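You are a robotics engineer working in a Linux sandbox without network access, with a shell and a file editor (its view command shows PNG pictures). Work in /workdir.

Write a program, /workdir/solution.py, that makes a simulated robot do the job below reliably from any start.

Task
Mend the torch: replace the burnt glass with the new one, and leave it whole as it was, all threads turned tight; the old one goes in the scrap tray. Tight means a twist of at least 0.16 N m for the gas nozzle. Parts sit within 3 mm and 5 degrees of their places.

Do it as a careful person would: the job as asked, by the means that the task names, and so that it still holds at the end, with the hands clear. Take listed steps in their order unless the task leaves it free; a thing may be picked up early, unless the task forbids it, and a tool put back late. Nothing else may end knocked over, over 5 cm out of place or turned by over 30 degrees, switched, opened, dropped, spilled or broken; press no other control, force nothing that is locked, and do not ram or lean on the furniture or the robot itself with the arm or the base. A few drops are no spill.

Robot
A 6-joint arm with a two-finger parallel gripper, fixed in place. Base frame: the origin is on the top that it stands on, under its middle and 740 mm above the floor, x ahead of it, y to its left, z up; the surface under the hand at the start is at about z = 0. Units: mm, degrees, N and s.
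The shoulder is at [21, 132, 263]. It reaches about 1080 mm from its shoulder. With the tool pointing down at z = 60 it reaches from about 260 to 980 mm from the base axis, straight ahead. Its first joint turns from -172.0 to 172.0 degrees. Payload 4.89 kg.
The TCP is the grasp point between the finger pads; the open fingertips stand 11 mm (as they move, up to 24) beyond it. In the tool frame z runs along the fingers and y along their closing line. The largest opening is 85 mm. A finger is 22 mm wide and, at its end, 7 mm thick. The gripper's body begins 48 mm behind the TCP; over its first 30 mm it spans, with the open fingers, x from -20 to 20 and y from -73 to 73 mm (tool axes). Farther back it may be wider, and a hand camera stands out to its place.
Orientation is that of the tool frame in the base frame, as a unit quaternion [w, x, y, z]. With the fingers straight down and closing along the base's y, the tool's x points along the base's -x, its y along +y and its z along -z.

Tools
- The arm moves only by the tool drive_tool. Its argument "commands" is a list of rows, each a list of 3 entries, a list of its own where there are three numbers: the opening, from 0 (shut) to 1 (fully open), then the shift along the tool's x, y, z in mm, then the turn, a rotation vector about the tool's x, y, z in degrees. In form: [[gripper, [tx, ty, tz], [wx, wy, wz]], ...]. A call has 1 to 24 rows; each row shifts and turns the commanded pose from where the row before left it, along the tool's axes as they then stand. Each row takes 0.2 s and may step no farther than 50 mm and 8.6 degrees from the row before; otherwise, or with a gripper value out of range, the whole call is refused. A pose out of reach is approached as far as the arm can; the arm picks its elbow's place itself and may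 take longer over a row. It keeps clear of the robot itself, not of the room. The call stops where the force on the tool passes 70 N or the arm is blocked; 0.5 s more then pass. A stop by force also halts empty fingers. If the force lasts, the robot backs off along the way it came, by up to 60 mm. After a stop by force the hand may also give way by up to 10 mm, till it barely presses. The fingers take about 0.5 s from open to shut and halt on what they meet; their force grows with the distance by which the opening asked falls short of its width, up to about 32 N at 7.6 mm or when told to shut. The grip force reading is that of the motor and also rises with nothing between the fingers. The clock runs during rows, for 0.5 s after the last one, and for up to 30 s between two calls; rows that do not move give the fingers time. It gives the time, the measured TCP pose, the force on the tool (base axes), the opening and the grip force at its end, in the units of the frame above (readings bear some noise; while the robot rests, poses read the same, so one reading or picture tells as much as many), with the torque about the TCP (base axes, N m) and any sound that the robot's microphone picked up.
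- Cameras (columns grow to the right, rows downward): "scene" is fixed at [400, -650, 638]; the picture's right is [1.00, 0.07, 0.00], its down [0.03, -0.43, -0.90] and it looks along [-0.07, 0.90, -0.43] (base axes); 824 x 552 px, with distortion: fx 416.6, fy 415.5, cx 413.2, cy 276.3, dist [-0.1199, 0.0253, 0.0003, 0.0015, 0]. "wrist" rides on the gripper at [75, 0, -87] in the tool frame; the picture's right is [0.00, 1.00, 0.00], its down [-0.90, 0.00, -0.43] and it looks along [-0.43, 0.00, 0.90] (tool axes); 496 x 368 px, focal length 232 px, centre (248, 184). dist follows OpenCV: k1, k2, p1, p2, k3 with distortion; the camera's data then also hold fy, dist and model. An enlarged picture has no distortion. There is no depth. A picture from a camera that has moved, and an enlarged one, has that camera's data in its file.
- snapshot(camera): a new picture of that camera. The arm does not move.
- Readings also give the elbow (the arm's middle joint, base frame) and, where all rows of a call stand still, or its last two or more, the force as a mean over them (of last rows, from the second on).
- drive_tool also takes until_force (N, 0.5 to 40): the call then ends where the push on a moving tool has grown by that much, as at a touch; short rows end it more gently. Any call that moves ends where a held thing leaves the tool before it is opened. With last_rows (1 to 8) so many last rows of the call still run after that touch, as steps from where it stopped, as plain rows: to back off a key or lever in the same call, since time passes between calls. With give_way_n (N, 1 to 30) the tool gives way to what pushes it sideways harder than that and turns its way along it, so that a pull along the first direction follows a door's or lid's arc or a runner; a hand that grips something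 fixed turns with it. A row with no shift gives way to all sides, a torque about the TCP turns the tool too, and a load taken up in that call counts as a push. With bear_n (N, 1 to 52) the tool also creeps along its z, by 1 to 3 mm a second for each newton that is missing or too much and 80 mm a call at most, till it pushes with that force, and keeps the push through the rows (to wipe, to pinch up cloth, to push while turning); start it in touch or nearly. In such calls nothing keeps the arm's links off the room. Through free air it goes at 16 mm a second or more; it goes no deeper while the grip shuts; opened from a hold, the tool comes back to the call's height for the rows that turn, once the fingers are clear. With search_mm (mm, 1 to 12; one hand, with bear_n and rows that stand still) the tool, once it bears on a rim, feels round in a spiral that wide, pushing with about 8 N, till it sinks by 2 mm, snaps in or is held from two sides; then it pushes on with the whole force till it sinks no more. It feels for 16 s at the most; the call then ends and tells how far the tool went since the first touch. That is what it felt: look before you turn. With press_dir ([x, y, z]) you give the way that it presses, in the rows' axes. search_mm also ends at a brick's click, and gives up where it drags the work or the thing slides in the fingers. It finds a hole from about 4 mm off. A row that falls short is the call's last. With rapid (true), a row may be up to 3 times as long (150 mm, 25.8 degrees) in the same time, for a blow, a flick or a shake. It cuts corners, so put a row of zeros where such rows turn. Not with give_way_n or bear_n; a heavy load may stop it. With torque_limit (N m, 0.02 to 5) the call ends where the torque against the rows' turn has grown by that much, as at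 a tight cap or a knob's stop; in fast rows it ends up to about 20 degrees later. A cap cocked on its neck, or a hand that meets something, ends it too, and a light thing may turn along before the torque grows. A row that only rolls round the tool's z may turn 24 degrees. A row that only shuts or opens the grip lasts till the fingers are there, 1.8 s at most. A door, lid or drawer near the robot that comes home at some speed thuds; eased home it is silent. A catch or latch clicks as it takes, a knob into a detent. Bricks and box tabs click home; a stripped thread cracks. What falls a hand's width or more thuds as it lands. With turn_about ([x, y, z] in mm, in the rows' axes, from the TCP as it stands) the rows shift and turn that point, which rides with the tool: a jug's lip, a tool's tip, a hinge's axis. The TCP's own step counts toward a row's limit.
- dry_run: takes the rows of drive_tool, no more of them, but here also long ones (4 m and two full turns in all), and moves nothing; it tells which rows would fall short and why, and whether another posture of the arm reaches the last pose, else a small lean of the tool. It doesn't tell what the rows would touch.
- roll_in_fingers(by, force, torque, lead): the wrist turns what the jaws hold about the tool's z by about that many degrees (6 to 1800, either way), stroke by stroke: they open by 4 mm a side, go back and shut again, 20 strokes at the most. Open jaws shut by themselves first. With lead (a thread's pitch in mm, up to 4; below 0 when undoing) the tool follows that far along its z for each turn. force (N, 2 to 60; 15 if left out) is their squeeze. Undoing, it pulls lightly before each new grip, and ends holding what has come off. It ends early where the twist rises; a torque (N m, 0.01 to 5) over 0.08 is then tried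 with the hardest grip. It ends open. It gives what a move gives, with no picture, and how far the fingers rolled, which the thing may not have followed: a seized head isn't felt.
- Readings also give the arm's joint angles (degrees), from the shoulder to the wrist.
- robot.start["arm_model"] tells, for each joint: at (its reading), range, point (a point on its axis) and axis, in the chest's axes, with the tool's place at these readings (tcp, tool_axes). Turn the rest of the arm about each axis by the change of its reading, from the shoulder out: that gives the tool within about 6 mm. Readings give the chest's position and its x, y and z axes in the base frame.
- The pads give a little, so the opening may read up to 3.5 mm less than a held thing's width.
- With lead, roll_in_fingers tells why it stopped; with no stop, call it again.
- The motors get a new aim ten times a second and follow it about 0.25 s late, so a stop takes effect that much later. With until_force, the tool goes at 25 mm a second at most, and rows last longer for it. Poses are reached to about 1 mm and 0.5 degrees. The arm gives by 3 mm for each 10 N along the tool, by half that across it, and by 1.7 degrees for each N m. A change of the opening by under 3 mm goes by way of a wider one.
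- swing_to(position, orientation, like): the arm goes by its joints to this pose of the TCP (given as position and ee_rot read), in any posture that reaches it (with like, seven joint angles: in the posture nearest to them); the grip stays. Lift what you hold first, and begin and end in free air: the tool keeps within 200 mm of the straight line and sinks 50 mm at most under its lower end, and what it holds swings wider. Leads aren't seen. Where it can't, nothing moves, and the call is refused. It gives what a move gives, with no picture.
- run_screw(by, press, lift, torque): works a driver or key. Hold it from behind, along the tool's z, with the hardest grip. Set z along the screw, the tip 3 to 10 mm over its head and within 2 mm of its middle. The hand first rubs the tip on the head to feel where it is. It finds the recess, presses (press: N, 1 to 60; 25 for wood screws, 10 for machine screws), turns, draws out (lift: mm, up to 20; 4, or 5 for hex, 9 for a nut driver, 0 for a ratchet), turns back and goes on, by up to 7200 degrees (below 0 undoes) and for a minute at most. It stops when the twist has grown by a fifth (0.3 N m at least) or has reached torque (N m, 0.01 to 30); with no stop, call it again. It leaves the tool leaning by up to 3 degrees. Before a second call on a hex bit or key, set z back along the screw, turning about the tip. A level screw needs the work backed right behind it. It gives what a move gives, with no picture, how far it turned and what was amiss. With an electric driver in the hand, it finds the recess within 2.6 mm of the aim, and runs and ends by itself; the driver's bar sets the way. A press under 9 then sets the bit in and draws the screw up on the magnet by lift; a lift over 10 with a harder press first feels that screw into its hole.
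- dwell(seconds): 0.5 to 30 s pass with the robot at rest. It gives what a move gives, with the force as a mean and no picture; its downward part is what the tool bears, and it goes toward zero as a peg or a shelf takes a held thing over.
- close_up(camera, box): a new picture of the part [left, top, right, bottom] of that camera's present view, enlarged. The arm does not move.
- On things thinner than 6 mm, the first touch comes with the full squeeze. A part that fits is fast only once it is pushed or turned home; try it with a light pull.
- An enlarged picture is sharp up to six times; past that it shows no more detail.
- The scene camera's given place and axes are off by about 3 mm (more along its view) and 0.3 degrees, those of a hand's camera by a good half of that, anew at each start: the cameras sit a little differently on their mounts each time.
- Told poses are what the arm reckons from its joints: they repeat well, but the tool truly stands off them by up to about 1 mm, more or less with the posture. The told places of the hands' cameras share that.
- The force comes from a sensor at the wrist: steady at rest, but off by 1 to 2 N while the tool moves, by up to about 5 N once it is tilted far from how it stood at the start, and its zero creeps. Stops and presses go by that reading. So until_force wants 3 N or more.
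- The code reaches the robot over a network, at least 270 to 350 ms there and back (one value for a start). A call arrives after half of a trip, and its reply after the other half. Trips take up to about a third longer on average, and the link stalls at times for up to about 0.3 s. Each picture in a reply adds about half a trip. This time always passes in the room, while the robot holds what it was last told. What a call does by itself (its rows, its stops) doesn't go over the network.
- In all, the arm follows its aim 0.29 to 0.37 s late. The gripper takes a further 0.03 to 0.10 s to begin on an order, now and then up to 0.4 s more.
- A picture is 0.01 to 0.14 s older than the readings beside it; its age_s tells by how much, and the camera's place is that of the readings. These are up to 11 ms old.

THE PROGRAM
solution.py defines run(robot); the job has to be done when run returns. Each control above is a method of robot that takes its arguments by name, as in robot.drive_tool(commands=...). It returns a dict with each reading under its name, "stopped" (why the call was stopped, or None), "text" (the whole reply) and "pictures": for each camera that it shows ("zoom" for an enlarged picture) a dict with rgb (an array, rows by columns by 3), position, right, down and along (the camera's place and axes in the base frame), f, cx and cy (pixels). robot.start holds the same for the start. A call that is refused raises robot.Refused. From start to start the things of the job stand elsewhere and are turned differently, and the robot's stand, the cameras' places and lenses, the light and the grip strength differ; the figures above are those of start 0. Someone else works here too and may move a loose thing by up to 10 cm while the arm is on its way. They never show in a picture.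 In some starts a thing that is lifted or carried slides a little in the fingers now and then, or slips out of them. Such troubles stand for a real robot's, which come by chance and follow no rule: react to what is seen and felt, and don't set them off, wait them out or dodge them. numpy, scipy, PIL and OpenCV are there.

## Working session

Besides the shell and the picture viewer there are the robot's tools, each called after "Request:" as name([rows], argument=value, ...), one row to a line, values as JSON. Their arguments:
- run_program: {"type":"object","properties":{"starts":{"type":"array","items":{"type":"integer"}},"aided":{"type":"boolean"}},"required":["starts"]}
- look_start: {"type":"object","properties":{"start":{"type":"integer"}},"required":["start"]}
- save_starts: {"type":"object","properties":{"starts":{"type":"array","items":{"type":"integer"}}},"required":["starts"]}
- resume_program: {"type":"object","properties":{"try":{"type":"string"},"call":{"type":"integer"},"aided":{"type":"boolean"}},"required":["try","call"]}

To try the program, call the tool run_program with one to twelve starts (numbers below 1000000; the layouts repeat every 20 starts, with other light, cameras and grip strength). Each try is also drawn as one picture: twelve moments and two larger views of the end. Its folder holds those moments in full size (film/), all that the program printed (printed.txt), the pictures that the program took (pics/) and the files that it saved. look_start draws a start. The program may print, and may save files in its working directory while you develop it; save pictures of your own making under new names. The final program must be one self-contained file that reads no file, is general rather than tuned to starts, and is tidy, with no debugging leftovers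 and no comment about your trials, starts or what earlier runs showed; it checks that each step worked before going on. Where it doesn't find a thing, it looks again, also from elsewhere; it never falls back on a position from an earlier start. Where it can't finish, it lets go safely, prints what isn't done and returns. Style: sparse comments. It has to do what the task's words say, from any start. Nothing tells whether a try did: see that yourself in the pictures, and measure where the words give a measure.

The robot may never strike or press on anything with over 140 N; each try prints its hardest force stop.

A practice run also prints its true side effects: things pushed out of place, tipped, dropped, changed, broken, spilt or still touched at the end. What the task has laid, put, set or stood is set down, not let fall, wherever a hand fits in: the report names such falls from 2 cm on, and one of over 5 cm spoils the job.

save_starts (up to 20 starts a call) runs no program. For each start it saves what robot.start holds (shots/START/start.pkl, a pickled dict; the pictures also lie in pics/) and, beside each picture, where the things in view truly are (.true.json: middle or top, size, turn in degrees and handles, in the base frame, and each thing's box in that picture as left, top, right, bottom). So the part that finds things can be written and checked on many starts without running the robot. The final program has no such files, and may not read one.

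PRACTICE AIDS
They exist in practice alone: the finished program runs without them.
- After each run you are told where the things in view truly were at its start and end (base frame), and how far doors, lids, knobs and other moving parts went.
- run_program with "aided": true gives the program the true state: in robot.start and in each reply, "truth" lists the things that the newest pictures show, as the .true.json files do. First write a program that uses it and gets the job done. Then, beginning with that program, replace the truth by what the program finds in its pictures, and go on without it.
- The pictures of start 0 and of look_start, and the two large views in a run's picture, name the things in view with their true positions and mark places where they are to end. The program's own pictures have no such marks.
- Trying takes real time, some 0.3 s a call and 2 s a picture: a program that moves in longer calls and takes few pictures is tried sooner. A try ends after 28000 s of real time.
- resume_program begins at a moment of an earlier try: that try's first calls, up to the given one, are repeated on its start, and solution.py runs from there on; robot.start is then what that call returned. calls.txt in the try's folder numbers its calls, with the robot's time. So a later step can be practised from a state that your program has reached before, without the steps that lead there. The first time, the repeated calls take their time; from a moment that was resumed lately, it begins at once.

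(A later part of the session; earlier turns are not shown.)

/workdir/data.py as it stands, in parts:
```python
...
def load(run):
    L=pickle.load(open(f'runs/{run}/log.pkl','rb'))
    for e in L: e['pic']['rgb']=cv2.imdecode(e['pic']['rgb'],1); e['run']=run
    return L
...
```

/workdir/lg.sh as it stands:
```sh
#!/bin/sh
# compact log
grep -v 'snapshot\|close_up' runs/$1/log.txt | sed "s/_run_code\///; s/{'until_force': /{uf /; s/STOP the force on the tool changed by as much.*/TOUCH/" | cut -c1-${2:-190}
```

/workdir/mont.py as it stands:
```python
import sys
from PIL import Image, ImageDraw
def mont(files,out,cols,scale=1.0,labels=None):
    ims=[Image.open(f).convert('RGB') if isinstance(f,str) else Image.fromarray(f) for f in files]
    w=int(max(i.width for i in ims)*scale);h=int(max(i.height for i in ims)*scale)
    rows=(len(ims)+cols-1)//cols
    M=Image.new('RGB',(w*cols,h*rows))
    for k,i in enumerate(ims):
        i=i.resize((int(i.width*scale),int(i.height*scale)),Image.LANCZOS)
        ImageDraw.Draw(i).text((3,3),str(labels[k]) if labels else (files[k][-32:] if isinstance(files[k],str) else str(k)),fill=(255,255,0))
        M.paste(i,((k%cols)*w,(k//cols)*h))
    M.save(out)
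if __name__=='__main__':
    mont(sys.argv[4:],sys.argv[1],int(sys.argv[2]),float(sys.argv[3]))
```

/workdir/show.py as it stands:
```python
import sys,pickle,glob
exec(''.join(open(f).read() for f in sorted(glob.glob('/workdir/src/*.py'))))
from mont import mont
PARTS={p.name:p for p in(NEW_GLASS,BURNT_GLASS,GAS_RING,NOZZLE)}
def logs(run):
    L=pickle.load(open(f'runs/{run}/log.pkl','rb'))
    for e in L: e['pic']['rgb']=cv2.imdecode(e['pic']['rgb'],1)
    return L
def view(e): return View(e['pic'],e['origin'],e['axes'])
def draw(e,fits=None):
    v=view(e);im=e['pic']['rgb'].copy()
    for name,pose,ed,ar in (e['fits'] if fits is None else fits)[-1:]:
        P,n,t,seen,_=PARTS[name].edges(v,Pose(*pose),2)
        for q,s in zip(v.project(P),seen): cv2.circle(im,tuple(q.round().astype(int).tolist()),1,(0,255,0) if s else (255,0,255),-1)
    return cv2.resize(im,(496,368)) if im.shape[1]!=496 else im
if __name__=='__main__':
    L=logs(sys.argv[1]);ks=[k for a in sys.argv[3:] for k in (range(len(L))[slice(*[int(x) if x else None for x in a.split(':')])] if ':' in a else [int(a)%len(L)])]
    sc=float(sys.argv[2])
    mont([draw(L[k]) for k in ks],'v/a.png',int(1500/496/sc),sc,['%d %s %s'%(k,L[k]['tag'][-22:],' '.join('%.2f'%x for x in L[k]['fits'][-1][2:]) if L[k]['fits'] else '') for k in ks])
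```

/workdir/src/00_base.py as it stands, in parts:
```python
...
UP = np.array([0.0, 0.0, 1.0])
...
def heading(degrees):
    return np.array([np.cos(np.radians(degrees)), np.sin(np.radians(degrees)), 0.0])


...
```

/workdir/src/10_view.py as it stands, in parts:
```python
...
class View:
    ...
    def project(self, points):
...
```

```bash
cd /workdir && python3 show.py 015_start16 1.0 19 21 22 18 20 5 && ./lg.sh 015_start15 200 | sed -n '60,260p' | cut -c1-175
```

```text
72 148.9 take_off/park/set_down/move 1 {uf 5} [115.3, -569.4, 38.6] j7 -0.1 F [0.4, 0.3, -0.2] Tz 0.0 w 46.8  
73 150.3 take_off/park/set_down/move 10 {uf 4} [115.3, -569.4, 38.6] j7 -0.1 F [0.7, 1.0, 0.3] Tz -0.01 w 46.8 {'stopped in row 3': "the force on the tool changed by as much a
74 152.4 park/set_down/rise/move 6  [114.5, -569.7, 166.9] j7 -0.2 F [0.3, -0.2, -0.8] Tz -0.02 w 46.8  
75 154.2 park/carry/travel/move 4  [115.4, -639.8, 166.4] j7 0.3 F [-0.1, 0.6, -1.6] Tz -0.02 w 46.8  
    fit 27 gas nozzle [ 115.26 -640.04  164.26] lean 0.1 e 0.86 a 0.96 ([116.0, -640.0, 164.0], 0)
78 157.6 take_off/park/set_down/move 5  [115.4, -640.5, 72.8] j7 -0.2 F [0.8, 0.2, -0.1] Tz 0.0 w 46.8  
79 159.6 take_off/park/set_down/move 1 {uf 5} [114.7, -639.4, 46.8] j7 0.3 F [0.3, 0.7, -0.9] Tz -0.01 w 46.8  
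80 161.9 take_off/park/set_down/move 10 {uf 4} [115.6, -639.5, 38.4] j7 0.3 F [0.8, 0.7, 0.3] Tz -0.01 w 46.8 {'stopped in row 8': "the force on the tool changed by as much as
81 163.5 park/set_down/let_go/grip 2  [115.6, -639.5, 38.3] j7 -0.2 F [0.3, 0.9, 0.6] Tz 0.0 w 65.2  
82 165.1 take_off/park/set_down/move 3  [115.7, -639.1, 98.8] j7 0.4 F [0.1, 0.3, -1.1] Tz 0.0 w 65.2  
83 166.8 inspect/travel/rise/move 4  [115.6, -639.0, 199.9] j7 0.4 F [0.0, 0.1, -0.2] Tz -0.01 w 65.2  
84 168.8 find/inspect/travel/move 5  [254.7, -569.5, 199.5] j7 -0.2 F [-0.1, 0.2, 0.5] Tz -0.01 w 65.2  
85 170.2 find/inspect/travel/move 2  [254.8, -570.3, 185.1] j7 0.1 F [0.8, 1.0, 0.3] Tz 0.0 w 65.2  
    fit 29 brass gas ring [ 255.15 -569.8   103.49] lean 0.3 e 0.94 a 0.96 ([255.0, -570.0, 103.0], 0)
87 172.6 take_off/take/pick/grip 2  [254.7, -570.3, 185.3] j7 0.1 F [0.9, 0.9, 0.4] Tz -0.01 w 47.2  
88 173.9 take_off/take/pick/move 2  [255.6, -569.7, 157.7] j7 0.2 F [0.6, 0.5, 0.5] Tz 0.01 w 47.2  
89 176.3 take_off/take/pick/move 7 {uf 6} [254.5, -570.0, 125.6] j7 -0.4 F [0.5, 0.8, -0.4] Tz 0.0 w 47.2  
    fit 30 brass gas ring [ 254.72 -570.26  103.38] lean 0.3 e 0.84 a 0.96 ([255.0, -570.0, 103.0], 0)
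91 178.6 take/pick/close_on/grip 2  [254.5, -570.1, 125.7] j7 -0.4 F [-0.1, 0.3, -0.1] Tz 0.0 w 29.5  
92 180.1 take_off/take/pick/move 1 {uf 10} [254.7, -570.3, 137.8] j7 0.1 F [0.3, 1.1, -1.3] Tz 0.0 w 29.5  
93 181.5 take/pick/rise/move 2  [254.6, -569.9, 155.1] j7 0.1 F [-0.1, -0.1, -1.0] Tz -0.01 w 29.5  
94 184.0 park/carry/travel/move 7  [115.3, -525.7, 154.1] j7 -0.7 F [0.6, 0.4, -0.4] Tz -0.02 w 0.0 {'heard': 'thud', 'stopped in row 7': 'the held thing left the tool; the co
95 185.7 attempt/free_hand/let_go/grip 2  [115.4, -525.7, 154.1] j7 -0.7 F [0.3, 0.4, -0.8] Tz -0.02 w 47.2  
96 187.3 attempt/free_hand/rise/move 3  [115.5, -525.7, 200.3] j7 0.0 F [0.6, 0.2, -1.0] Tz -0.01 w 47.2  
97 189.1 find/look_from/travel/move 4  [116.4, -526.9, 319.9] j7 0.4 F [0.0, 0.5, 0.4] Tz 0.0 w 47.2  
    fit 32 brass gas ring [ 185.67 -577.79    8.76] lean 0.1 e 0.83 a 0.93 ([185.0, -577.0, 9.0], 0)
100 193.2 find/look_from/travel/move 3  [185.7, -577.2, 320.0] j7 0.0 F [0.1, 0.7, -0.6] Tz -0.01 w 47.2  
    fit 34 brass gas ring [ 185.6  -580.9     1.05] lean 13.6 e 0.95 a 1.00 ([185.0, -577.0, 9.0], 0)
103 198.8 find/inspect/travel/move 11  [185.6, -580.8, 200.1] j7 -75.2 F [-0.2, 0.1, 0.4] Tz -0.01 w 47.2  
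104 200.6 find/inspect/travel/move 4  [184.8, -581.1, 83.0] j7 -75.0 F [0.3, 1.1, -0.1] Tz 0.0 w 47.2  
    fit 35 brass gas ring [ 185.03 -577.49    9.12] lean 0.2 e 0.85 a 0.95 ([185.0, -577.0, 9.0], 0)
106 202.7 take_off/take/pick/move 2  [185.6, -577.4, 64.0] j7 -74.9 F [0.6, 0.3, 0.1] Tz 0.0 w 47.2  
107 205.2 take_off/take/pick/move 7 {uf 6} [184.6, -577.4, 33.3] j7 -75.1 F [0.3, 0.0, 0.5] Tz 0.0 w 47.5 {'stopped in row 7': "the force on the tool changed by as much as was
108 206.6 take_off/take/pick/move 2  [184.5, -577.2, 34.6] j7 -75.3 F [0.5, 0.6, -0.1] Tz -0.02 w 47.2  
    fit 36 brass gas ring [ 185.07 -577.58    9.25] lean 0.5 e 0.88 a 0.95 ([185.0, -577.0, 9.0], 0)
110 209.6 take/pick/close_on/grip 2  [184.5, -577.1, 35.8] j7 -75.3 F [0.2, 1.1, 1.8] Tz 0.0 w 29.9  
111 211.0 take_off/take/pick/move 1 {uf 10} [184.6, -577.2, 46.0] j7 -75.1 F [-0.3, 1.0, -1.0] Tz -0.02 w 29.9  
112 213.0 take/pick/rise/move 5  [184.2, -576.9, 159.5] j7 -75.1 F [-0.1, 0.0, -1.8] Tz 0.0 w 29.9  
113 216.4 park/carry/travel/move 12  [115.6, -525.3, 159.8] j7 0.3 F [-0.2, 0.1, -1.0] Tz 0.01 w 29.9  
    fit 37 brass gas ring [ 115.44 -525.64  132.99] lean 0.4 e 0.84 a 0.95 ([116.0, -526.0, 133.0], 1)
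116 219.4 take_off/park/set_down/move 4  [115.9, -524.3, 70.4] j7 0.3 F [0.5, 0.6, 0.1] Tz 0.0 w 29.9  
117 221.4 take_off/park/set_down/move 1 {uf 5} [115.1, -524.9, 44.0] j7 -0.3 F [0.7, 1.1, -0.8] Tz -0.02 w 29.9  
118 223.8 take_off/park/set_down/move 10 {uf 4} [114.9, -525.0, 36.0] j7 0.0 F [-0.2, -0.5, 0.7] Tz 0.01 w 29.9 {'stopped in row 8': "the force on the tool changed by as much 
119 225.4 park/set_down/let_go/grip 2  [114.9, -525.0, 36.0] j7 0.0 F [0.0, 0.1, 0.2] Tz 0.01 w 46.8  
120 227.0 take_off/park/set_down/move 3  [115.1, -525.1, 95.8] j7 0.2 F [0.3, 0.2, -0.3] Tz 0.0 w 46.8  
121 228.8 inspect/travel/rise/move 4  [115.4, -524.9, 200.2] j7 0.2 F [0.4, 0.1, 0.0] Tz 0.0 w 46.8  
122 230.8 find/inspect/travel/move 5  [255.5, -570.2, 200.2] j7 0.1 F [-0.5, 0.7, 0.3] Tz 0.0 w 46.8  
123 232.1 find/inspect/travel/move 2  [254.0, -570.5, 174.1] j7 -0.2 F [0.3, 0.1, -0.1] Tz 0.0 w 46.8  
    fit 39 burnt glass [ 254.79 -569.67   91.47] lean 0.3 e 0.77 a 0.84 ([255.0, -570.0, 91.0], 0)
125 234.3 scrap/take/pick/grip 2  [254.1, -570.3, 174.0] j7 -0.2 F [0.6, 0.7, 0.1] Tz 0.02 w 46.8  
126 235.7 scrap/take/pick/move 2  [255.4, -569.4, 146.9] j7 0.4 F [0.2, 0.4, -0.2] Tz 0.01 w 46.8  
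127 238.0 scrap/take/pick/move 7 {uf 6} [255.4, -570.6, 115.5] j7 -0.2 F [0.6, 1.4, 0.1] Tz 0.0 w 46.8  
    fit 40 burnt glass [ 254.92 -569.51   91.01] lean 0.3 e 0.69 a 0.82 ([255.0, -570.0, 91.0], 0)
129 241.0 take/pick/close_on/grip 2  [255.4, -570.7, 115.5] j7 -0.2 F [-0.1, 0.7, -0.1] Tz 0.0 w 29.5  
130 242.5 scrap/take/pick/move 1 {uf 10} [255.3, -570.6, 126.7] j7 -0.2 F [0.3, 0.9, -0.7] Tz 0.0 w 29.5  
131 243.9 take/pick/rise/move 2  [255.2, -570.2, 145.8] j7 0.0 F [0.4, 0.3, -0.1] Tz -0.01 w 29.5  
132 247.4 find_tray/look_from/travel/move 13  [277.9, -923.7, 145.8] j7 0.3 F [-0.1, 1.4, -0.6] Tz 0.0 w 29.5  
    fit 42 burnt glass [ 278.3  -926.94  121.32] lean 9.8 e 0.73 a 0.86 ([279.0, -927.0, 122.0], 10)
135 250.4 attempt/scrap/set_down/move 4  [275.2, -912.8, 72.7] j7 -0.3 F [0.1, 1.0, 0.3] Tz 0.0 w 29.5  
136 252.5 attempt/scrap/set_down/move 1 {uf 5} [275.0, -912.9, 45.9] j7 -0.2 F [0.8, 0.3, 0.4] Tz 0.0 w 29.5  
137 255.1 attempt/scrap/set_down/move 10 {uf 4} [275.7, -912.5, 38.6] j7 0.3 F [0.7, 0.4, 0.1] Tz 0.0 w 29.5 {'stopped in row 9': "the force on the tool changed by as much as 
138 256.8 scrap/set_down/let_go/grip 2  [275.7, -912.5, 38.6] j7 0.3 F [0.9, 0.2, 0.3] Tz 0.0 w 46.8  
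139 258.4 attempt/scrap/set_down/move 3  [275.8, -912.5, 99.1] j7 0.3 F [0.1, 0.8, -0.6] Tz -0.01 w 46.8  
140 260.6 find_tray/look_from/travel/move 6  [277.7, -922.0, 319.7] j7 -0.2 F [0.2, 0.9, -0.6] Tz -0.02 w 46.8  
142 263.8 find/look_from/travel/move 9  [279.6, -606.6, 320.8] j7 -0.1 F [0.5, 0.9, 0.3] Tz 0.0 w 46.8  
    fit 45 new glass [ 545.33 -704.11   20.99] lean 73.4 e 0.58 a 0.55 ([278.0, -259.0, 9.0], 0)
    fit 46 new glass [ 561.2  -711.71   22.17] lean 76.0 e 0.31 a 0.31 ([278.0, -259.0, 9.0], 0)
146 270.9 find/look_from/travel/move 8  [546.1, -705.1, 319.6] j7 0.0 F [0.9, 0.2, -0.5] Tz 0.0 w 46.8  
    fit 48 new glass [ 424.52 -657.15    4.06] lean 80.9 e 0.39 a 0.29 ([278.0, -259.0, 9.0], 0)
    fit 49 new glass [ 419.68 -661.17   15.42] lean 83.8 e 0.29 a 0.20 ([278.0, -259.0, 9.0], 0)
150 277.8 find/look_from/travel/move 9  [233.3, -860.8, 319.2] j7 -0.2 F [0.9, 1.2, -0.1] Tz -0.01 w 46.8  
152 282.6 find/look_from/travel/move 17  [287.6, -269.5, 319.0] j7 0.7 F [0.1, 0.5, -0.9] Tz 0.0 w 46.8  
    fit 52 new glass [ 278.57 -259.78    8.33] lean 173.1 e 0.97 a 0.98 ([278.0, -259.0, 9.0], 0)
155 288.4 find/inspect/travel/move 12  [298.3, -222.4, 201.2] j7 71.7 F [-0.3, 2.2, 0.1] Tz 0.13 w 46.8  
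156 290.2 find/inspect/travel/move 4  [298.0, -223.2, 76.0] j7 71.8 F [0.3, 2.7, -0.1] Tz 0.12 w 46.8  
    fit 53 new glass [ 277.42 -259.52    9.15] lean 178.3 e 0.76 a 0.88 ([278.0, -259.0, 9.0], 0)
158 292.3 fit_in/take/pick/move 2  [289.7, -236.5, 54.2] j7 68.8 F [0.5, 2.5, -1.2] Tz 0.08 w 46.8  
159 294.7 fit_in/take/pick/move 7 {uf 6} [281.3, -253.1, 27.5] j7 64.2 F [0.6, 2.6, -0.8] Tz 0.1 w 46.8  
    fit 54 new glass [ 277.16 -260.29    9.1 ] lean 178.9 e 0.81 a 0.90 ([278.0, -259.0, 9.0], 0)
161 297.2 take/pick/close_on/grip 2  [281.3, -253.0, 27.6] j7 64.3 F [0.0, 2.5, 0.8] Tz 0.14 w 29.2  
162 298.6 fit_in/take/pick/move 1 {uf 10} [281.2, -252.5, 39.1] j7 64.3 F [0.1, 2.3, -0.1] Tz 0.1 w 29.2  
163 301.1 take/pick/rise/move 5  [280.6, -252.3, 140.1] j7 64.8 F [0.6, 3.0, -0.5] Tz 0.09 w 0.0 {'stopped in row 5': 'the held thing left the tool; the commanded pose is now 
164 302.6 attempt/free_hand/let_go/grip 2  [280.7, -252.3, 140.0] j7 64.8 F [0.2, 3.2, -0.6] Tz 0.13 w 46.4  
165 304.0 mend/attempt/free_hand/grip 2  [280.7, -252.3, 140.0] j7 64.8 F [0.3, 2.2, -0.6] Tz 0.07 w 46.4  
166 305.6 attempt/free_hand/rise/move 3  [280.6, -252.4, 200.8] j7 64.8 F [0.3, 2.0, -1.4] Tz 0.07 w 46.4  
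167 307.4 look_from/travel/rise/move 4  [280.2, -252.6, 319.7] j7 63.7 F [0.3, 3.2, -1.0] Tz 0.1 w 46.4  
168 310.5 find/look_from/travel/move 11  [276.7, -259.9, 319.5] j7 0.0 F [0.3, 0.7, 0.6] Tz -0.01 w 46.4  
    fit 56 new glass [ 308.83 -256.91   10.29] lean 0.5 e 0.91 a 0.91 ([309.0, -257.0, 9.0], 0)
171 314.3 find/look_from/travel/move 2  [309.0, -257.0, 319.9] j7 0.6 F [0.5, 0.4, 0.3] Tz -0.01 w 46.4  
    fit 58 new glass [ 309.8  -258.19   10.48] lean 169.8 e 0.93 a 0.96 ([309.0, -257.0, 9.0], 0)
174 319.3 find/inspect/travel/move 6  [297.2, -225.4, 221.5] j7 -0.5 F [0.0, 0.9, 0.2] Tz -0.04 w 46.4 {'out of reach, approached as far as the arm can': "row 5 (row 5: the ar
175 320.4 find/inspect/travel/move 2  [296.7, -225.4, 221.3] j7 -0.6 F [0.1, 0.1, -0.3] Tz -0.01 w 46.4 {'out of reach, approached as far as the arm can': "row 1 (row 1: the a
176 321.6 find/inspect/travel/move 2  [296.7, -225.4, 221.2] j7 -0.6 F [0.5, 0.6, -0.5] Tz -0.05 w 46.4 {'out of reach, approached as far as the arm can': "row 1 (row 1: the a
177 322.8 find/inspect/travel/move 2  [296.7, -225.4, 221.2] j7 -0.6 F [0.8, 0.4, -0.4] Tz -0.06 w 46.4 {'out of reach, approached as far as the arm can': "row 1 (row 1: the a
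178 324.0 find/inspect/travel/move 2  [296.7, -225.4, 221.3] j7 -0.6 F [1.0, 0.7, -0.3] Tz -0.07 w 46.4 {'out of reach, approached as far as the arm can': "row 1 (row 1: the a
179 325.2 find/inspect/travel/move 2  [296.7, -225.4, 221.2] j7 -0.6 F [0.6, 0.8, -0.4] Tz -0.06 w 46.4 {'out of reach, approached as far as the arm can': "row 1 (row 1: the a
180 327.1 look_from/travel/rise/move 4  [297.1, -225.4, 320.3] j7 0.6 F [0.5, 0.3, -0.6] Tz -0.05 w 46.4  
181 329.5 find/look_from/travel/move 7  [276.4, -259.5, 319.7] j7 0.2 F [0.4, 0.7, -0.5] Tz -0.02 w 46.4  
    fit 60 new glass [ 308.94 -256.98   10.06] lean 0.4 e 0.91 a 0.91 ([309.0, -257.0, 9.0], 0)
184 333.3 find/look_from/travel/move 2  [309.1, -256.6, 320.1] j7 -0.2 F [0.1, 0.0, -0.2] Tz -0.01 w 46.4  
    fit 62 new glass [ 310.19 -258.38    8.11] lean 10.9 e 0.96 a 0.96 ([309.0, -257.0, 9.0], 0)
187 338.3 find/inspect/travel/move 7  [309.4, -260.0, 92.0] j7 -0.2 F [0.1, 0.7, 0.4] Tz 0.0 w 46.4  
    fit 63 new glass [ 308.38 -256.86    9.44] lean 0.3 e 0.96 a 0.95 ([309.0, -257.0, 9.0], 0)
189 340.4 fit_in/take/pick/grip 2  [309.4, -260.0, 91.9] j7 -0.2 F [0.4, 0.4, 0.3] Tz -0.01 w 46.4  
190 341.8 fit_in/take/pick/move 2  [308.5, -256.5, 64.3] j7 -0.1 F [0.4, 0.7, 0.6] Tz -0.01 w 46.4  
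191 344.2 fit_in/take/pick/move 7 {uf 6} [308.6, -256.8, 33.6] j7 -0.1 F [0.3, 0.5, 0.4] Tz 0.0 w 46.4  
    fit 64 new glass [ 308.38 -256.86    9.44] lean 0.3 e 0.00 a 0.00 ([242.0, -291.0, 9.0], 0)
193 346.1 mend/attempt/free_hand/grip 2  [308.5, -256.8, 33.6] j7 -0.1 F [0.5, 0.5, -0.2] Tz 0.0 w 46.4  
194 348.1 attempt/free_hand/rise/move 5  [309.3, -256.2, 199.5] j7 0.0 F [0.4, 0.4, 0.3] Tz -0.01 w 46.4  
195 349.9 find/look_from/travel/move 4  [308.5, -257.0, 320.5] j7 -0.2 F [0.1, 0.4, 0.1] Tz -0.01 w 46.4  
    fit 66 new glass [ 241.3  -294.8     2.42] lean 16.2 e 0.86 a 0.94 ([242.0, -291.0, 9.0], 0)
198 354.4 find/look_from/travel/move 3  [240.4, -294.4, 320.2] j7 0.0 F [1.5, 0.7, 0.0] Tz -0.02 w 46.4  
    fit 68 new glass [ 242.83 -292.2     9.41] lean 9.5 e 0.94 a 0.96 ([242.0, -291.0, 9.0], 0)
201 359.5 find/inspect/travel/move 7  [243.5, -292.7, 93.0] j7 0.6 F [0.2, 0.3, 0.4] Tz 0.0 w 46.4  
    fit 69 new glass [ 241.92 -290.67    9.33] lean 0.3 e 0.92 a 0.92 ([242.0, -291.0, 9.0], 0)
203 361.7 fit_in/take/pick/grip 2  [243.4, -292.7, 92.9] j7 0.6 F [-0.3, 0.4, 0.7] Tz -0.01 w 46.4  
204 363.1 fit_in/take/pick/move 2  [241.9, -290.7, 64.3] j7 -0.3 F [0.2, -0.1, 1.1] Tz 0.0 w 46.4  
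205 365.4 fit_in/take/pick/move 7 {uf 6} [242.0, -291.6, 33.1] j7 -0.3 F [0.3, 0.7, -0.4] Tz 0.01 w 46.4  
    fit 70 new glass [ 241.86 -290.76    8.94] lean 0.4 e 0.90 a 0.93 ([242.0, -291.0, 9.0], 0)
207 367.8 take/pick/close_on/grip 2  [241.9, -291.5, 33.3] j7 -0.2 F [0.3, 0.6, -0.1] Tz -0.01 w 29.9  
208 369.2 fit_in/take/pick/move 1 {uf 10} [242.0, -291.5, 45.0] j7 -0.2 F [-0.3, 0.9, -1.0] Tz -0.01 w 29.9  
209 371.2 take/pick/rise/move 5  [242.9, -290.6, 145.6] j7 0.7 F [0.2, 0.4, -0.2] Tz 0.0 w 29.9  
210 374.4 fit_in/carry/travel/move 11  [254.9, -570.8, 146.3] j7 -0.4 F [0.2, 0.3, -0.8] Tz -0.01 w 29.9  
    fit 71 new glass [ 254.81 -570.09  122.07] lean 0.3 e 0.90 a 0.95 ([255.0, -570.0, 122.0], 0)
212 376.5 attempt/fit_in/insert/move 2  [255.2, -570.6, 128.7] j7 0.1 F [0.5, 0.2, 1.1] Tz -0.01 w 29.9  
    fit 72 new glass [ 255.13 -569.87  104.52] lean 0.3 e 0.89 a 0.95 ([256.0, -570.0, 105.0], 0)
214 380.4 attempt/fit_in/insert/move 18 {uf 4} [255.2, -570.6, 120.0] j7 0.1 F [-0.4, 1.2, 0.6] Tz 0.0 w 29.9 {'stopped in row 11': "the force on the tool changed by as much a
215 385.7 mend/attempt/fit_in/insert 8 {'bear_n': 6, 'search_mm': 3.5} [254.7, -569.9, 115.2] j7 -0.5 F [0.6, 0.6, 1.0] Tz 0.0 w 29.9 {'the tool went since the first touch': [
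    fit 73 new glass [ 254.59 -569.29   91.06] lean 0.2 e 0.68 a 0.96 ([255.0, -569.0, 91.0], 0)
217 388.1 attempt/fit_in/let_go/grip 2  [254.7, -569.9, 115.1] j7 -0.5 F [0.5, 0.8, 0.4] Tz 0.0 w 46.8  
218 389.6 fit_in/inspect/travel/move 3  [254.9, -569.6, 174.3] j7 0.0 F [0.6, 0.7, -0.5] Tz -0.02 w 46.8  
    fit 74 new glass [ 254.82 -568.89   91.51] lean 0.3 e 0.75 a 0.96 ([255.0, -569.0, 91.0], 0)
220 392.6 look_from/travel/rise/move 5  [255.6, -569.4, 320.5] j7 0.2 F [0.7, 0.6, -0.3] Tz -0.01 w 46.8  
221 394.5 find/look_from/travel/move 5  [115.1, -525.6, 319.5] j7 0.2 F [1.1, 0.1, 0.6] Tz 0.0 w 46.8  
    fit 76 brass gas ring [ 115.19 -527.04    5.95] lean 169.2 e 0.92 a 1.00 ([115.0, -525.0, 9.0], 0)
224 399.1 find/inspect/travel/move 6  [121.6, -486.0, 200.3] j7 -0.5 F [0.5, 2.7, 0.2] Tz 0.01 w 46.8  
225 400.9 find/inspect/travel/move 4  [121.8, -484.9, 74.0] j7 0.2 F [0.3, 2.2, -0.8] Tz 0.02 w 46.8  
    fit 77 brass gas ring [ 115.27 -525.05    9.09] lean 179.9 e 0.42 a 0.80 ([115.0, -525.0, 9.0], 0)
227 404.2 look_from/travel/rise/move 7  [122.9, -484.9, 319.9] j7 0.2 F [0.1, 2.0, -0.7] Tz 0.02 w 46.8  
228 406.3 find/look_from/travel/move 6  [114.7, -527.0, 320.3] j7 0.0 F [0.2, 1.0, 0.5] Tz 0.01 w 46.8  
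    fit 79 brass gas ring [ 115.09 -527.36    5.76] lean 169.3 e 0.93 a 0.99 ([115.0, -525.0, 9.0], 0)
231 411.3 find/inspect/travel/move 6  [122.1, -486.9, 200.4] j7 0.1 F [0.6, 1.3, 0.6] Tz -0.02 w 46.8  
232 413.1 find/inspect/travel/move 4  [121.3, -485.8, 74.0] j7 0.0 F [0.9, 2.5, -0.2] Tz -0.04 w 46.8  
    fit 80 brass gas ring [ 115.27 -525.01    8.98] lean 179.9 e 0.41 a 0.79 ([115.0, -525.0, 9.0], 0)
234 416.2 look_from/travel/rise/move 7  [121.5, -485.2, 319.6] j7 -0.1 F [-0.5, 2.0, -0.7] Tz 0.07 w 46.8  
235 418.4 find/look_from/travel/move 6  [115.0, -527.7, 320.0] j7 -0.1 F [0.7, 0.1, 0.6] Tz 0.0 w 46.8  
    fit 82 brass gas ring [ 115.19 -526.98    6.84] lean 170.4 e 0.92 a 1.00 ([115.0, -525.0, 9.0], 0)
238 423.7 find/inspect/travel/move 6  [121.5, -485.8, 200.3] j7 0.1 F [0.1, 1.7, -0.1] Tz 0.03 w 46.8  
239 425.5 find/inspect/travel/move 4  [121.5, -485.3, 75.1] j7 0.1 F [-0.4, 1.9, -0.2] Tz 0.06 w 46.8  
    fit 83 brass gas ring [ 115.19 -525.4     8.94] lean 179.9 e 0.42 a 0.80 ([115.0, -525.0, 9.0], 0)
242 429.1 look_from/travel/rise/move 7  [121.8, -484.9, 320.4] j7 0.1 F [-0.4, 1.3, -0.6] Tz 0.06 w 46.8  
243 431.7 find/look_from/travel/move 8  [253.1, -748.1, 318.5] j7 0.1 F [0.6, 1.3, 0.4] Tz 0.01 w 46.8  
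    fit 86 brass gas ring [ 254.4  -731.24   19.32] lean 67.9 e 0.33 a 0.81 ([115.0, -525.0, 9.0], 0)
    fit 87 brass gas ring [ 256.26 -771.06    1.58] lean 107.1 e 0.56 a 0.78 ([115.0, -525.0, 9.0], 0)
    fit 88 brass gas ring [ 403.49 -703.23   24.34] lean 94.7 e 0.50 a 0.14 ([115.0, -525.0, 9.0], 0)
    fit 89 brass gas ring [ 419.83 -691.89   19.86] lean 72.6 e 0.34 a 0.31 ([115.0, -525.0, 9.0], 0)
    fit 90 brass gas ring [ 620.99 -643.07    8.62] lean 17.7 e 0.21 a 0.02 ([115.0, -525.0, 9.0], 0)
250 443.7 find/inspect/travel/move 12  [256.7, -769.1, 200.0] j7 -86.8 F [0.9, 0.1, -0.2] Tz 0.01 w 46.8  
251 445.4 find/inspect/travel/move 4  [255.6, -769.5, 74.5] j7 -86.7 F [0.2, 0.1, 0.9] Tz 0.01 w 46.8  
    fit 91 brass gas ring [ 256.45 -764.05    3.99] lean 107.1 e 0.08 a 0.46 ([115.0, -525.0, 9.0], 0)
253 448.4 look_from/travel/rise/move 7  [256.5, -769.4, 319.6] j7 -87.2 F [0.6, 0.1, 0.0] Tz -0.01 w 46.8  
254 451.8 find/look_from/travel/move 12  [256.1, -771.2, 319.6] j7 0.2 F [0.7, 0.1, 0.0] Tz -0.01 w 46.8  
    fit 93 brass gas ring [ 255.79 -772.38   -0.5 ] lean 94.0 e 0.48 a 0.80 ([115.0, -525.0, 9.0], 0)
    fit 94 brass gas ring [ 253.43 -728.68    8.34] lean 177.5 e 0.12 a 0.59 ([115.0, -525.0, 9.0], 0)
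    fit 95 brass gas ring [ 413.61 -702.74   11.08] lean 90.1 e 0.67 a 0.17 ([115.0, -525.0, 9.0], 0)
    fit 96 brass gas ring [ 421.71 -689.11   14.21] lean 73.3 e 0.34 a 0.31 ([115.0, -525.0, 9.0], 0)
260 463.0 find/look_from/travel/move 11  [411.8, -410.6, 320.5] j7 0.0 F [0.4, 1.2, 0.6] Tz 0.0 w 46.8  
    fit 98 brass gas ring [ 410.93 -403.94    8.41] lean 99.0 e 0.28 a 0.17 ([115.0, -525.0, 9.0], 0)
    fit 99 brass gas ring [ 412.34 -562.78   16.31] lean 99.5 e 0.31 a 0.28 ([115.0, -525.0, 9.0], 0)
    fit 100 brass gas ring [ 562.19 -472.29   13.29] lean 65.2 e 0.54 a 0.62 ([115.0, -525.0, 9.0], 0)
    fit 101 brass gas ring [ 114.37 -525.22    6.8 ] lean 0.3 e 0.94 a 0.97 ([115.0, -525.0, 9.0], 0)
266 473.7 find/look_from/travel/move 9  [113.9, -525.5, 320.7] j7 0.1 F [0.6, 0.5, 1.0] Tz 0.01 w 46.8  
    fit 103 brass gas ring [ 114.69 -527.2     6.63] lean 169.8 e 0.88 a 1.00 ([115.0, -525.0, 9.0], 0)
269 478.2 find/inspect/travel/move 6  [121.8, -485.5, 200.7] j7 0.2 F [0.3, 2.3, 0.7] Tz 0.02 w 46.8  
270 480.0 find/inspect/travel/move 4  [121.2, -485.9, 74.4] j7 0.1 F [0.5, 2.0, -0.2] Tz 0.01 w 46.8  
    fit 104 brass gas ring [ 115.24 -525.44    8.69] lean 179.8 e 0.44 a 0.80 ([115.0, -525.0, 9.0], 0)
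272 483.1 look_from/travel/rise/move 7  [121.1, -485.7, 320.7] j7 0.0 F [0.6, 1.9, 0.0] Tz -0.02 w 46.8  
273 485.3 find/look_from/travel/move 6  [114.7, -527.6, 320.0] j7 0.1 F [0.0, 0.6, 0.5] Tz 0.01 w 46.8  
    fit 106 brass gas ring [ 115.15 -526.88    7.25] lean 170.4 e 0.92 a 1.00 ([115.0, -525.0, 9.0], 0)
276 489.8 find/inspect/travel/move 6  [122.1, -485.7, 199.5] j7 0.2 F [-0.5, 2.4, -0.7] Tz 0.09 w 46.8  
277 491.6 find/inspect/travel/move 4  [121.2, -484.9, 75.9] j7 0.1 F [0.1, 1.5, -0.4] Tz 0.03 w 46.8  
    fit 107 brass gas ring [ 115.06 -525.2     9.08] lean 179.8 e 0.43 a 0.80 ([115.0, -525.0, 9.0], 0)
279 494.7 look_from/travel/rise/move 7  [120.5, -485.9, 320.1] j7 -0.6 F [-0.2, 2.2, -0.7] Tz 0.05 w 46.8  
280 497.3 find/look_from/travel/move 8  [255.2, -570.6, 320.2] j7 0.1 F [0.2, 0.5, 0.6] Tz -0.02 w 46.8  
    fit 109 brass gas ring [ 116.18 -524.52    8.49] lean 0.3 e 0.81 a 0.92 ([115.0, -525.0, 9.0], 0)
283 501.7 find/look_from/travel/move 5  [115.8, -525.0, 319.5] j7 0.0 F [1.1, 0.7, 0.3] Tz -0.01 w 46.8  
    fit 111 brass gas ring [ 114.73 -527.42    3.16] lean 8.6 e 0.94 a 1.00 ([115.0, -525.0, 9.0], 0)
286 506.5 find/inspect/travel/move 7  [114.8, -527.1, 86.4] j7 -0.2 F [1.3, 0.2, 0.9] Tz -0.01 w 46.8  
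    fit 112 brass gas ring [ 115.21 -525.34    8.5 ] lean 0.8 e 0.85 a 0.94 ([115.0, -525.0, 9.0], 0)
288 508.6 fit_in/take/pick/grip 2  [114.8, -527.1, 86.5] j7 -0.2 F [0.7, 0.6, 0.4] Tz 0.01 w 46.8  
289 510.0 fit_in/take/pick/move 2  [115.1, -525.5, 62.2] j7 -0.1 F [0.6, -0.6, 0.5] Tz 0.0 w 46.8  
290 512.4 fit_in/take/pick/move 7 {uf 6} [114.8, -525.7, 30.8] j7 0.4 F [-0.1, 1.4, 0.8] Tz -0.01 w 46.8  
    fit 113 brass gas ring [ 114.94 -525.41    8.75] lean 0.3 e 0.82 a 0.95 ([115.0, -525.0, 9.0], 0)
292 514.7 take/pick/close_on/grip 2  [114.8, -525.6, 30.8] j7 0.4 F [0.2, 0.7, 0.6] Tz 0.0 w 29.9  
293 516.2 fit_in/take/pick/move 1 {uf 10} [115.1, -525.4, 43.0] j7 0.4 F [0.7, 0.5, -1.8] Tz -0.02 w 29.9  
294 518.1 take/pick/rise/move 5  [114.7, -525.3, 155.0] j7 -0.2 F [0.7, 1.1, 0.3] Tz -0.01 w 29.9  
295 520.5 fit_in/carry/travel/move 7  [255.3, -569.5, 154.4] j7 0.2 F [-0.2, 0.1, -1.0] Tz -0.01 w 29.9  
    fit 114 brass gas ring [ 255.15 -569.12  132.52] lean 0.6 e 0.83 a 0.95 ([255.0, -569.0, 132.0], 1)
297 522.6 attempt/fit_in/insert/move 2  [254.8, -570.9, 138.5] j7 -0.3 F [0.0, 1.0, 0.1] Tz 0.0 w 29.9  
    fit 115 brass gas ring [ 254.64 -570.51  116.61] lean 0.4 e 0.83 a 0.94 ([255.0, -570.0, 117.0], 1)
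299 525.4 attempt/fit_in/insert/settle 5  [255.1, -569.6, 138.9] j7 0.0 F [0.2, 0.9, 0.0] Tz 0.0 w 29.9  
```

View /workdir/v/a.png

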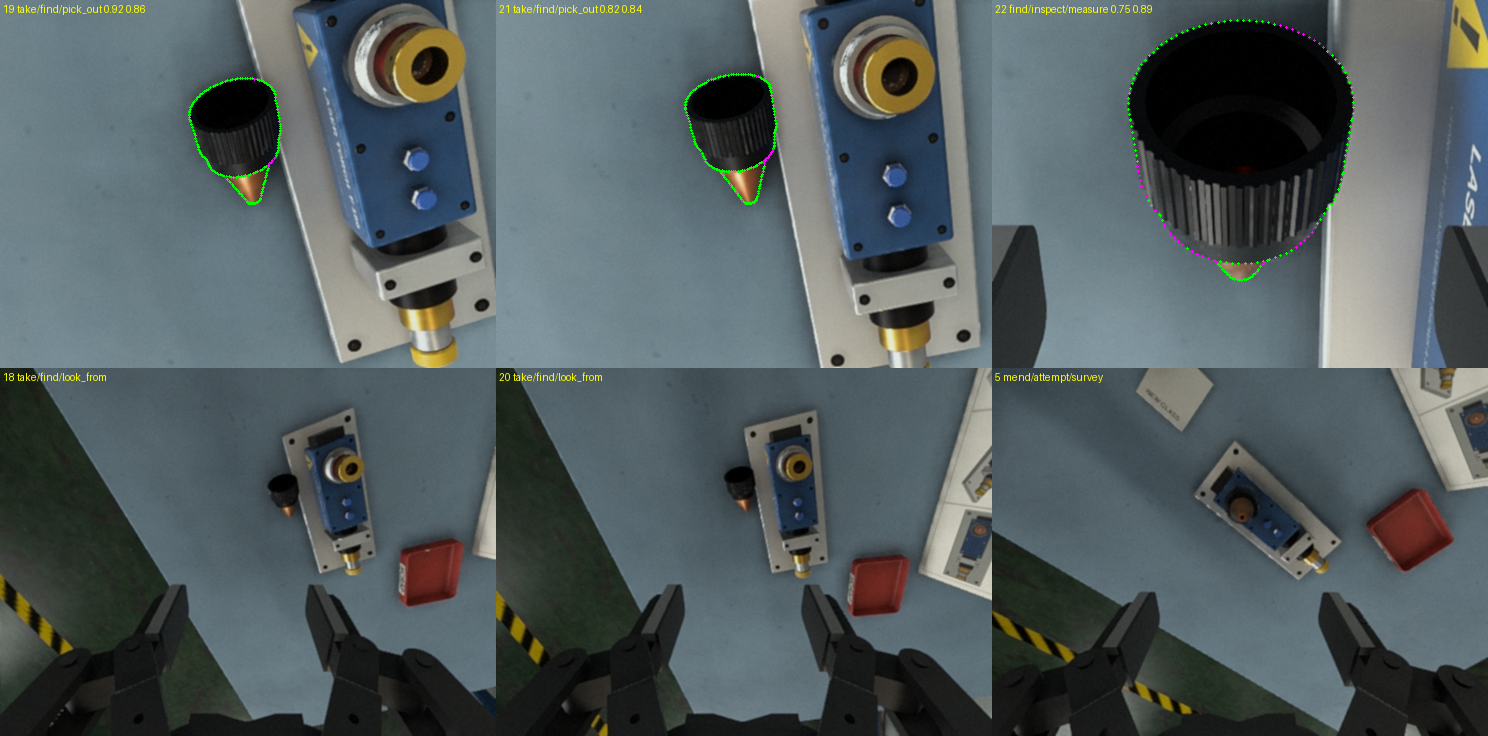

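```bash
cd /workdir && ./lg.sh 015_start15 150 | sed -n '52,60p'; grep -m1 'out of reach' runs/015_start15/log.txt | cut -c150-420; echo; ./lg.sh 015_start0 230 | grep -v '^    fit' | tail -32 | cut -c1-200 | sed 's/attempt\///;s/fit_in\///'; python3 -c "
import pickle,numpy as np
np.set_printoptions(precision=2,suppress=True,linewidth=200)
s=pickle.load(open('shots/0/start.pkl','rb'));m=s['arm_model']
for k in m: print(k,np.array(m[k]).tolist())"
```

```text
63 128.4 unscrew/regrip/close_on/grip 2  [254.8, -570.1, 114.0] j7 160.1 F [-0.2, 0.4, 0.5] Tz -0.06 w 46.8  
64 132.4 take/pick/unscrew/roll 15 {'torque_limit': 0.9} [255.1, -569.8, 115.3] j7 -160.1 F [0.3, 0.2, 0.0] Tz -0.02 w 46.8  
65 134.4 take/pick/unscrew/move 5 {uf 6} [254.7, -570.5, 122.9] j7 -159.9 F [-0.6, 0.2, -1.3] Tz -0.03 w 46.8  
66 136.5 take_off/take/pick/move 1 {uf 10} [254.9, -570.1, 151.4] j7 -159.9 F [0.1, 0.6, -1.4] Tz -0.01 w 46.8  
67 137.9 take/pick/rise/move 2  [254.9, -570.0, 166.7] j7 -160.4 F [-0.2, 0.0, -1.3] Tz -0.02 w 46.8  
68 143.5 park/carry/travel/move 23  [114.9, -569.4, 166.8] j7 0.2 F [0.0, 0.4, -0.8] Tz 0.0 w 46.8  
    fit 25 gas nozzle [ 114.82 -569.56  172.49] lean 0.4 e 0.81 a 0.96 ([115.0, -570.0, 172.0], 1)
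71 146.8 take_off/park/set_down/move 5  [116.3, -570.1, 65.5] j7 0.0 F [0.8, 0.5, -0.1] Tz -0.01 w 46.8  
72 148.9 take_off/park/set_down/move 1 {uf 5} [115.3, -569.4, 38.6] j7 -0.1 F [0.4, 0.3, -0.2] Tz 0.0 w 46.8  
an': "row 5 (row 5: the arm would meet the robot's body; short by 22.0 mm and 6.0 degrees)"} 

159 292.4 take/pick/move 1 {uf 10} [570.3, 66.0, 57.3] j7 0.2 F [0.0, 0.0, -1.7] Tz -0.02 w 46.8  
160 294.4 take/pick/rise/move 5  [570.8, 66.1, 166.2] j7 0.2 F [0.3, 0.2, -1.5] Tz -0.02 w 46.8  
161 296.6 carry/travel/move 6  [571.5, 204.5, 166.5] j7 0.1 F [0.4, -0.1, -1.3] Tz 0.0 w 46.8  
163 298.9 insert/move 2  [570.4, 205.2, 149.6] j7 0.2 F [0.3, 0.3, -0.8] Tz 0.0 w 46.8  
165 302.6 insert/move 9 {uf 4} [570.2, 205.3, 123.5] j7 0.0 F [0.2, 0.3, -0.8] Tz -0.01 w 46.8  
166 305.7 insert/move 13 {uf 4} [570.5, 205.5, 114.8] j7 0.0 F [0.0, 0.4, 0.1] Tz 0.01 w 46.8 {'stopped in row 11': "the force on the tool changed by as much as was asked; the commanded
167 312.7 screw_on/roll 18 {'torque_limit': 0.07} [570.7, 205.4, 113.9] j7 159.7 F [0.3, 0.3, -3.0] Tz 0.04 w 46.8  
168 314.3 screw_on/regrip/grip 2  [570.7, 205.5, 115.0] j7 159.8 F [0.2, 0.2, 0.0] Tz 0.0 w 65.2  
169 318.5 screw_on/regrip/roll 15  [570.6, 205.6, 114.7] j7 -159.9 F [0.3, 0.3, 0.0] Tz 0.0 w 65.2  
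170 320.1 screw_on/regrip/close_on/grip 2  [570.7, 205.4, 114.9] j7 -159.9 F [0.3, 0.3, 0.1] Tz -0.01 w 48.0  
171 331.2 screw_on/roll 24 {'torque_limit': 0.07} [570.4, 205.5, 113.9] j7 53.1 F [0.9, 0.6, -2.6] Tz 0.02 w 48.0  
172 334.6 screw_on/roll 12 {'torque_limit': 0.07} [570.5, 205.6, 113.5] j7 160.3 F [0.4, 0.1, -3.1] Tz 0.04 w 48.0  
173 337.4 screw_on/regrip/grip 2  [570.5, 205.5, 114.7] j7 160.3 F [0.2, 0.1, 0.0] Tz 0.0 w 65.6  
174 341.4 screw_on/regrip/roll 15  [570.3, 205.6, 114.5] j7 -160.0 F [0.0, 0.3, 0.1] Tz -0.01 w 65.6  
175 343.5 screw_on/regrip/settle 5  [570.7, 204.7, 112.4] j7 -160.1 F [0.2, 0.1, 0.4] Tz -0.01 w 65.6  
176 345.3 screw_on/regrip/close_on/grip 2  [571.1, 205.3, 112.7] j7 -160.1 F [-0.8, 3.8, 2.7] Tz -0.03 w 48.0  
177 353.6 screw_on/roll 24 {'torque_limit': 0.07} [570.7, 205.8, 111.7] j7 53.3 F [-3.8, 2.4, 0.7] Tz 0.04 w 48.0  
178 357.0 screw_on/roll 12 {'torque_limit': 0.07} [571.2, 205.7, 111.2] j7 160.1 F [0.4, 3.6, -0.1] Tz 0.04 w 48.0  
179 358.6 screw_on/regrip/grip 2  [571.3, 204.9, 112.5] j7 159.8 F [0.1, 0.3, -0.1] Tz 0.0 w 65.2  
180 362.6 screw_on/regrip/roll 15  [570.9, 204.9, 112.0] j7 -159.9 F [0.1, 0.7, -0.1] Tz -0.01 w 65.6  
181 364.9 screw_on/regrip/close_on/grip 2  [571.1, 205.5, 112.3] j7 -159.9 F [0.2, 3.7, 0.0] Tz -0.01 w 46.8  
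182 373.6 screw_on/roll 24 {'torque_limit': 0.07} [570.4, 205.6, 111.3] j7 53.6 F [-2.5, 2.2, 0.0] Tz 0.04 w 46.8  
183 375.9 screw_on/roll 12 {'torque_limit': 0.07} [570.7, 205.8, 111.1] j7 102.1 F [-0.8, 1.0, 0.4] Tz -0.14 w 46.8 {'stopped in row 8': 'the torque grew by the amount asked; the comman
184 377.5 screw_on/regrip/grip 2  [570.7, 205.8, 111.1] j7 101.6 F [-0.2, -0.1, 0.1] Tz -0.01 w 65.2  
185 379.7 screw_on/regrip/roll 6  [570.5, 205.9, 111.0] j7 -19.9 F [0.1, 0.4, 0.1] Tz -0.01 w 65.2  
186 381.8 screw_on/regrip/settle 5  [570.5, 205.0, 109.8] j7 -19.9 F [0.1, 0.3, 0.2] Tz 0.01 w 65.2  
187 383.4 screw_on/regrip/close_on/grip 2  [570.4, 205.4, 110.0] j7 -20.0 F [0.1, 0.3, 0.5] Tz 0.0 w 46.8  
188 387.9 screw_on/roll 23 {'torque_limit': 0.25} [570.4, 205.4, 110.0] j7 -8.8 F [0.1, 0.7, 0.3] Tz -0.21 w 46.8 {'stopped in row 9': 'the torque grew by the amount asked; the commande
189 389.6 let_go/grip 2  [570.4, 205.4, 109.9] j7 -9.3 F [-0.2, 0.5, 0.0] Tz 0.01 w 65.2  
190 391.2 inspect/travel/move 3  [570.6, 205.6, 169.2] j7 0.2 F [0.1, 0.4, -0.3] Tz -0.03 w 65.2  
192 393.5 withdraw/free_hand/rise/move 2  [570.6, 205.6, 200.1] j7 0.0 F [0.0, 0.5, -0.2] Tz -0.01 w 65.2  
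193 395.4 withdraw/rise/move 4  [570.6, 205.5, 319.9] j7 0.0 F [0.3, 0.4, -0.4] Tz -0.02 w 65.2  
at [16.57, -3.2, 0.0, 101.58, 98.44, 90.04, 16.49]
range [[-170.0, 170.0], [-95.0, 112.0], [0.0, 0.0], [2.0, 164.0], [-66.0, 273.0], [-170.0, 170.0], [-175.0, 175.0]]
point [[60.0, 0.0, 0.0], [20.7, 132.3, 0.0], [20.7, 132.3, 0.0], [35.3, 0.0, 424.4], [407.0, 110.5, 367.2], [370.8, 232.3, 367.2], [466.7, 260.7, 267.3]]
axis [[0.0, 0.0, 1.0], [-0.2851, 0.9585, 0.0], [0.0, 0.0, 0.0], [-0.2851, 0.9585, 0.0], [0.2851, -0.9585, 0.0], [-0.9585, -0.2851, -0.0009], [0.0011, -0.0004, -1.0]]
slides [False, False, False, False, False, False, False]
tcp [466.9, 260.7, 125.3]
tool_axes [[-1.0, -0.0014, -0.0011], [-0.0014, 1.0, -0.0004], [0.0011, -0.0004, -1.0]]
```

```bash
cd /workdir && cat > t11.py <<'E'
from show import *
L=logs('015_start0')
print({k:(v.get('centre'),v.get('size'),v.get('turn')) for k,v in L[3]['truth'].items()})
t=[v for k,v in L[3]['truth'].items() if 'torch' in k][0]
neck=np.array([*L[3]['truth']['gas nozzle']['centre'][:2],0.])
ks=[i for i,e in enumerate(L[:12]) if e['tag'].endswith('survey')]
ims=[];lab=[]
h=heading(t['turn']);s=np.cross(UP,h)
for k,z in ((ks[0],10),(ks[0],68),(ks[2],10),(ks[2],68)):
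    x,y=np.meshgrid(np.arange(-110,210,.5),np.arange(90,-90,-.5))
    P=neck+x[...,None]*h+y[...,None]*s+UP*z
    v=view(L[k]);im=cv2.remap(L[k]['pic']['rgb'],v.project(P).astype(np.float32),None,cv2.INTER_CUBIC)
    for a in range(-100,201,50): cv2.line(im,((a+110)*2,0),((a+110)*2,360),(0,255,0) if a else (255,0,0),1)
    for a in (-50,0,50): cv2.line(im,(0,(90-a)*2),(640,(90-a)*2),(0,255,0) if a else (255,0,0),1)
    ims.append(im);lab.append(f'{k} z{z}')
from PIL import Image
Image.fromarray(np.vstack([np.hstack(ims[:2]),np.hstack(ims[2:])])).save('v/a.png')
E
python3 t11.py; ls runs/015_start16 runs/015_start16/film | head -30
```

```text
{'new glass': ([322.0, 162.0, 9.0], [30.0, 30.0, 18.0], None), 'gas nozzle': ([570.0, 205.0, 116.0], [48.0, 48.0, 72.0], None), 'scrap': (None, [124.0, 94.0], None), 'leaflet': ([577.0, 426.0, 133.0], [420.0, 193.0, 265.0], None)}
runs/015_start16:
calls.txt
film
film.png
log.pkl
log.txt
pics
printed.txt
solution.py

runs/015_start16/film:
00_0s.png
01_10s.png
02_26s.png
03_42s.png
04_61s.png
05_74s.png
06_96s.png
07_109s.png
08_139s.png
09_155s.png
10_187s.png
11_209s.pngTraceback (most recent call last):
  File "/workdir/t11.py", line 4, in <module>
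    t=[v for k,v in L[3]['truth'].items() if 'torch' in k][0]
      ~~~~~~~~~~~~~~~~~~~~~~~~~~~~~~~~~~~~~~~~~~~~~~~~~~~~^^^
IndexError: list index out of range
```

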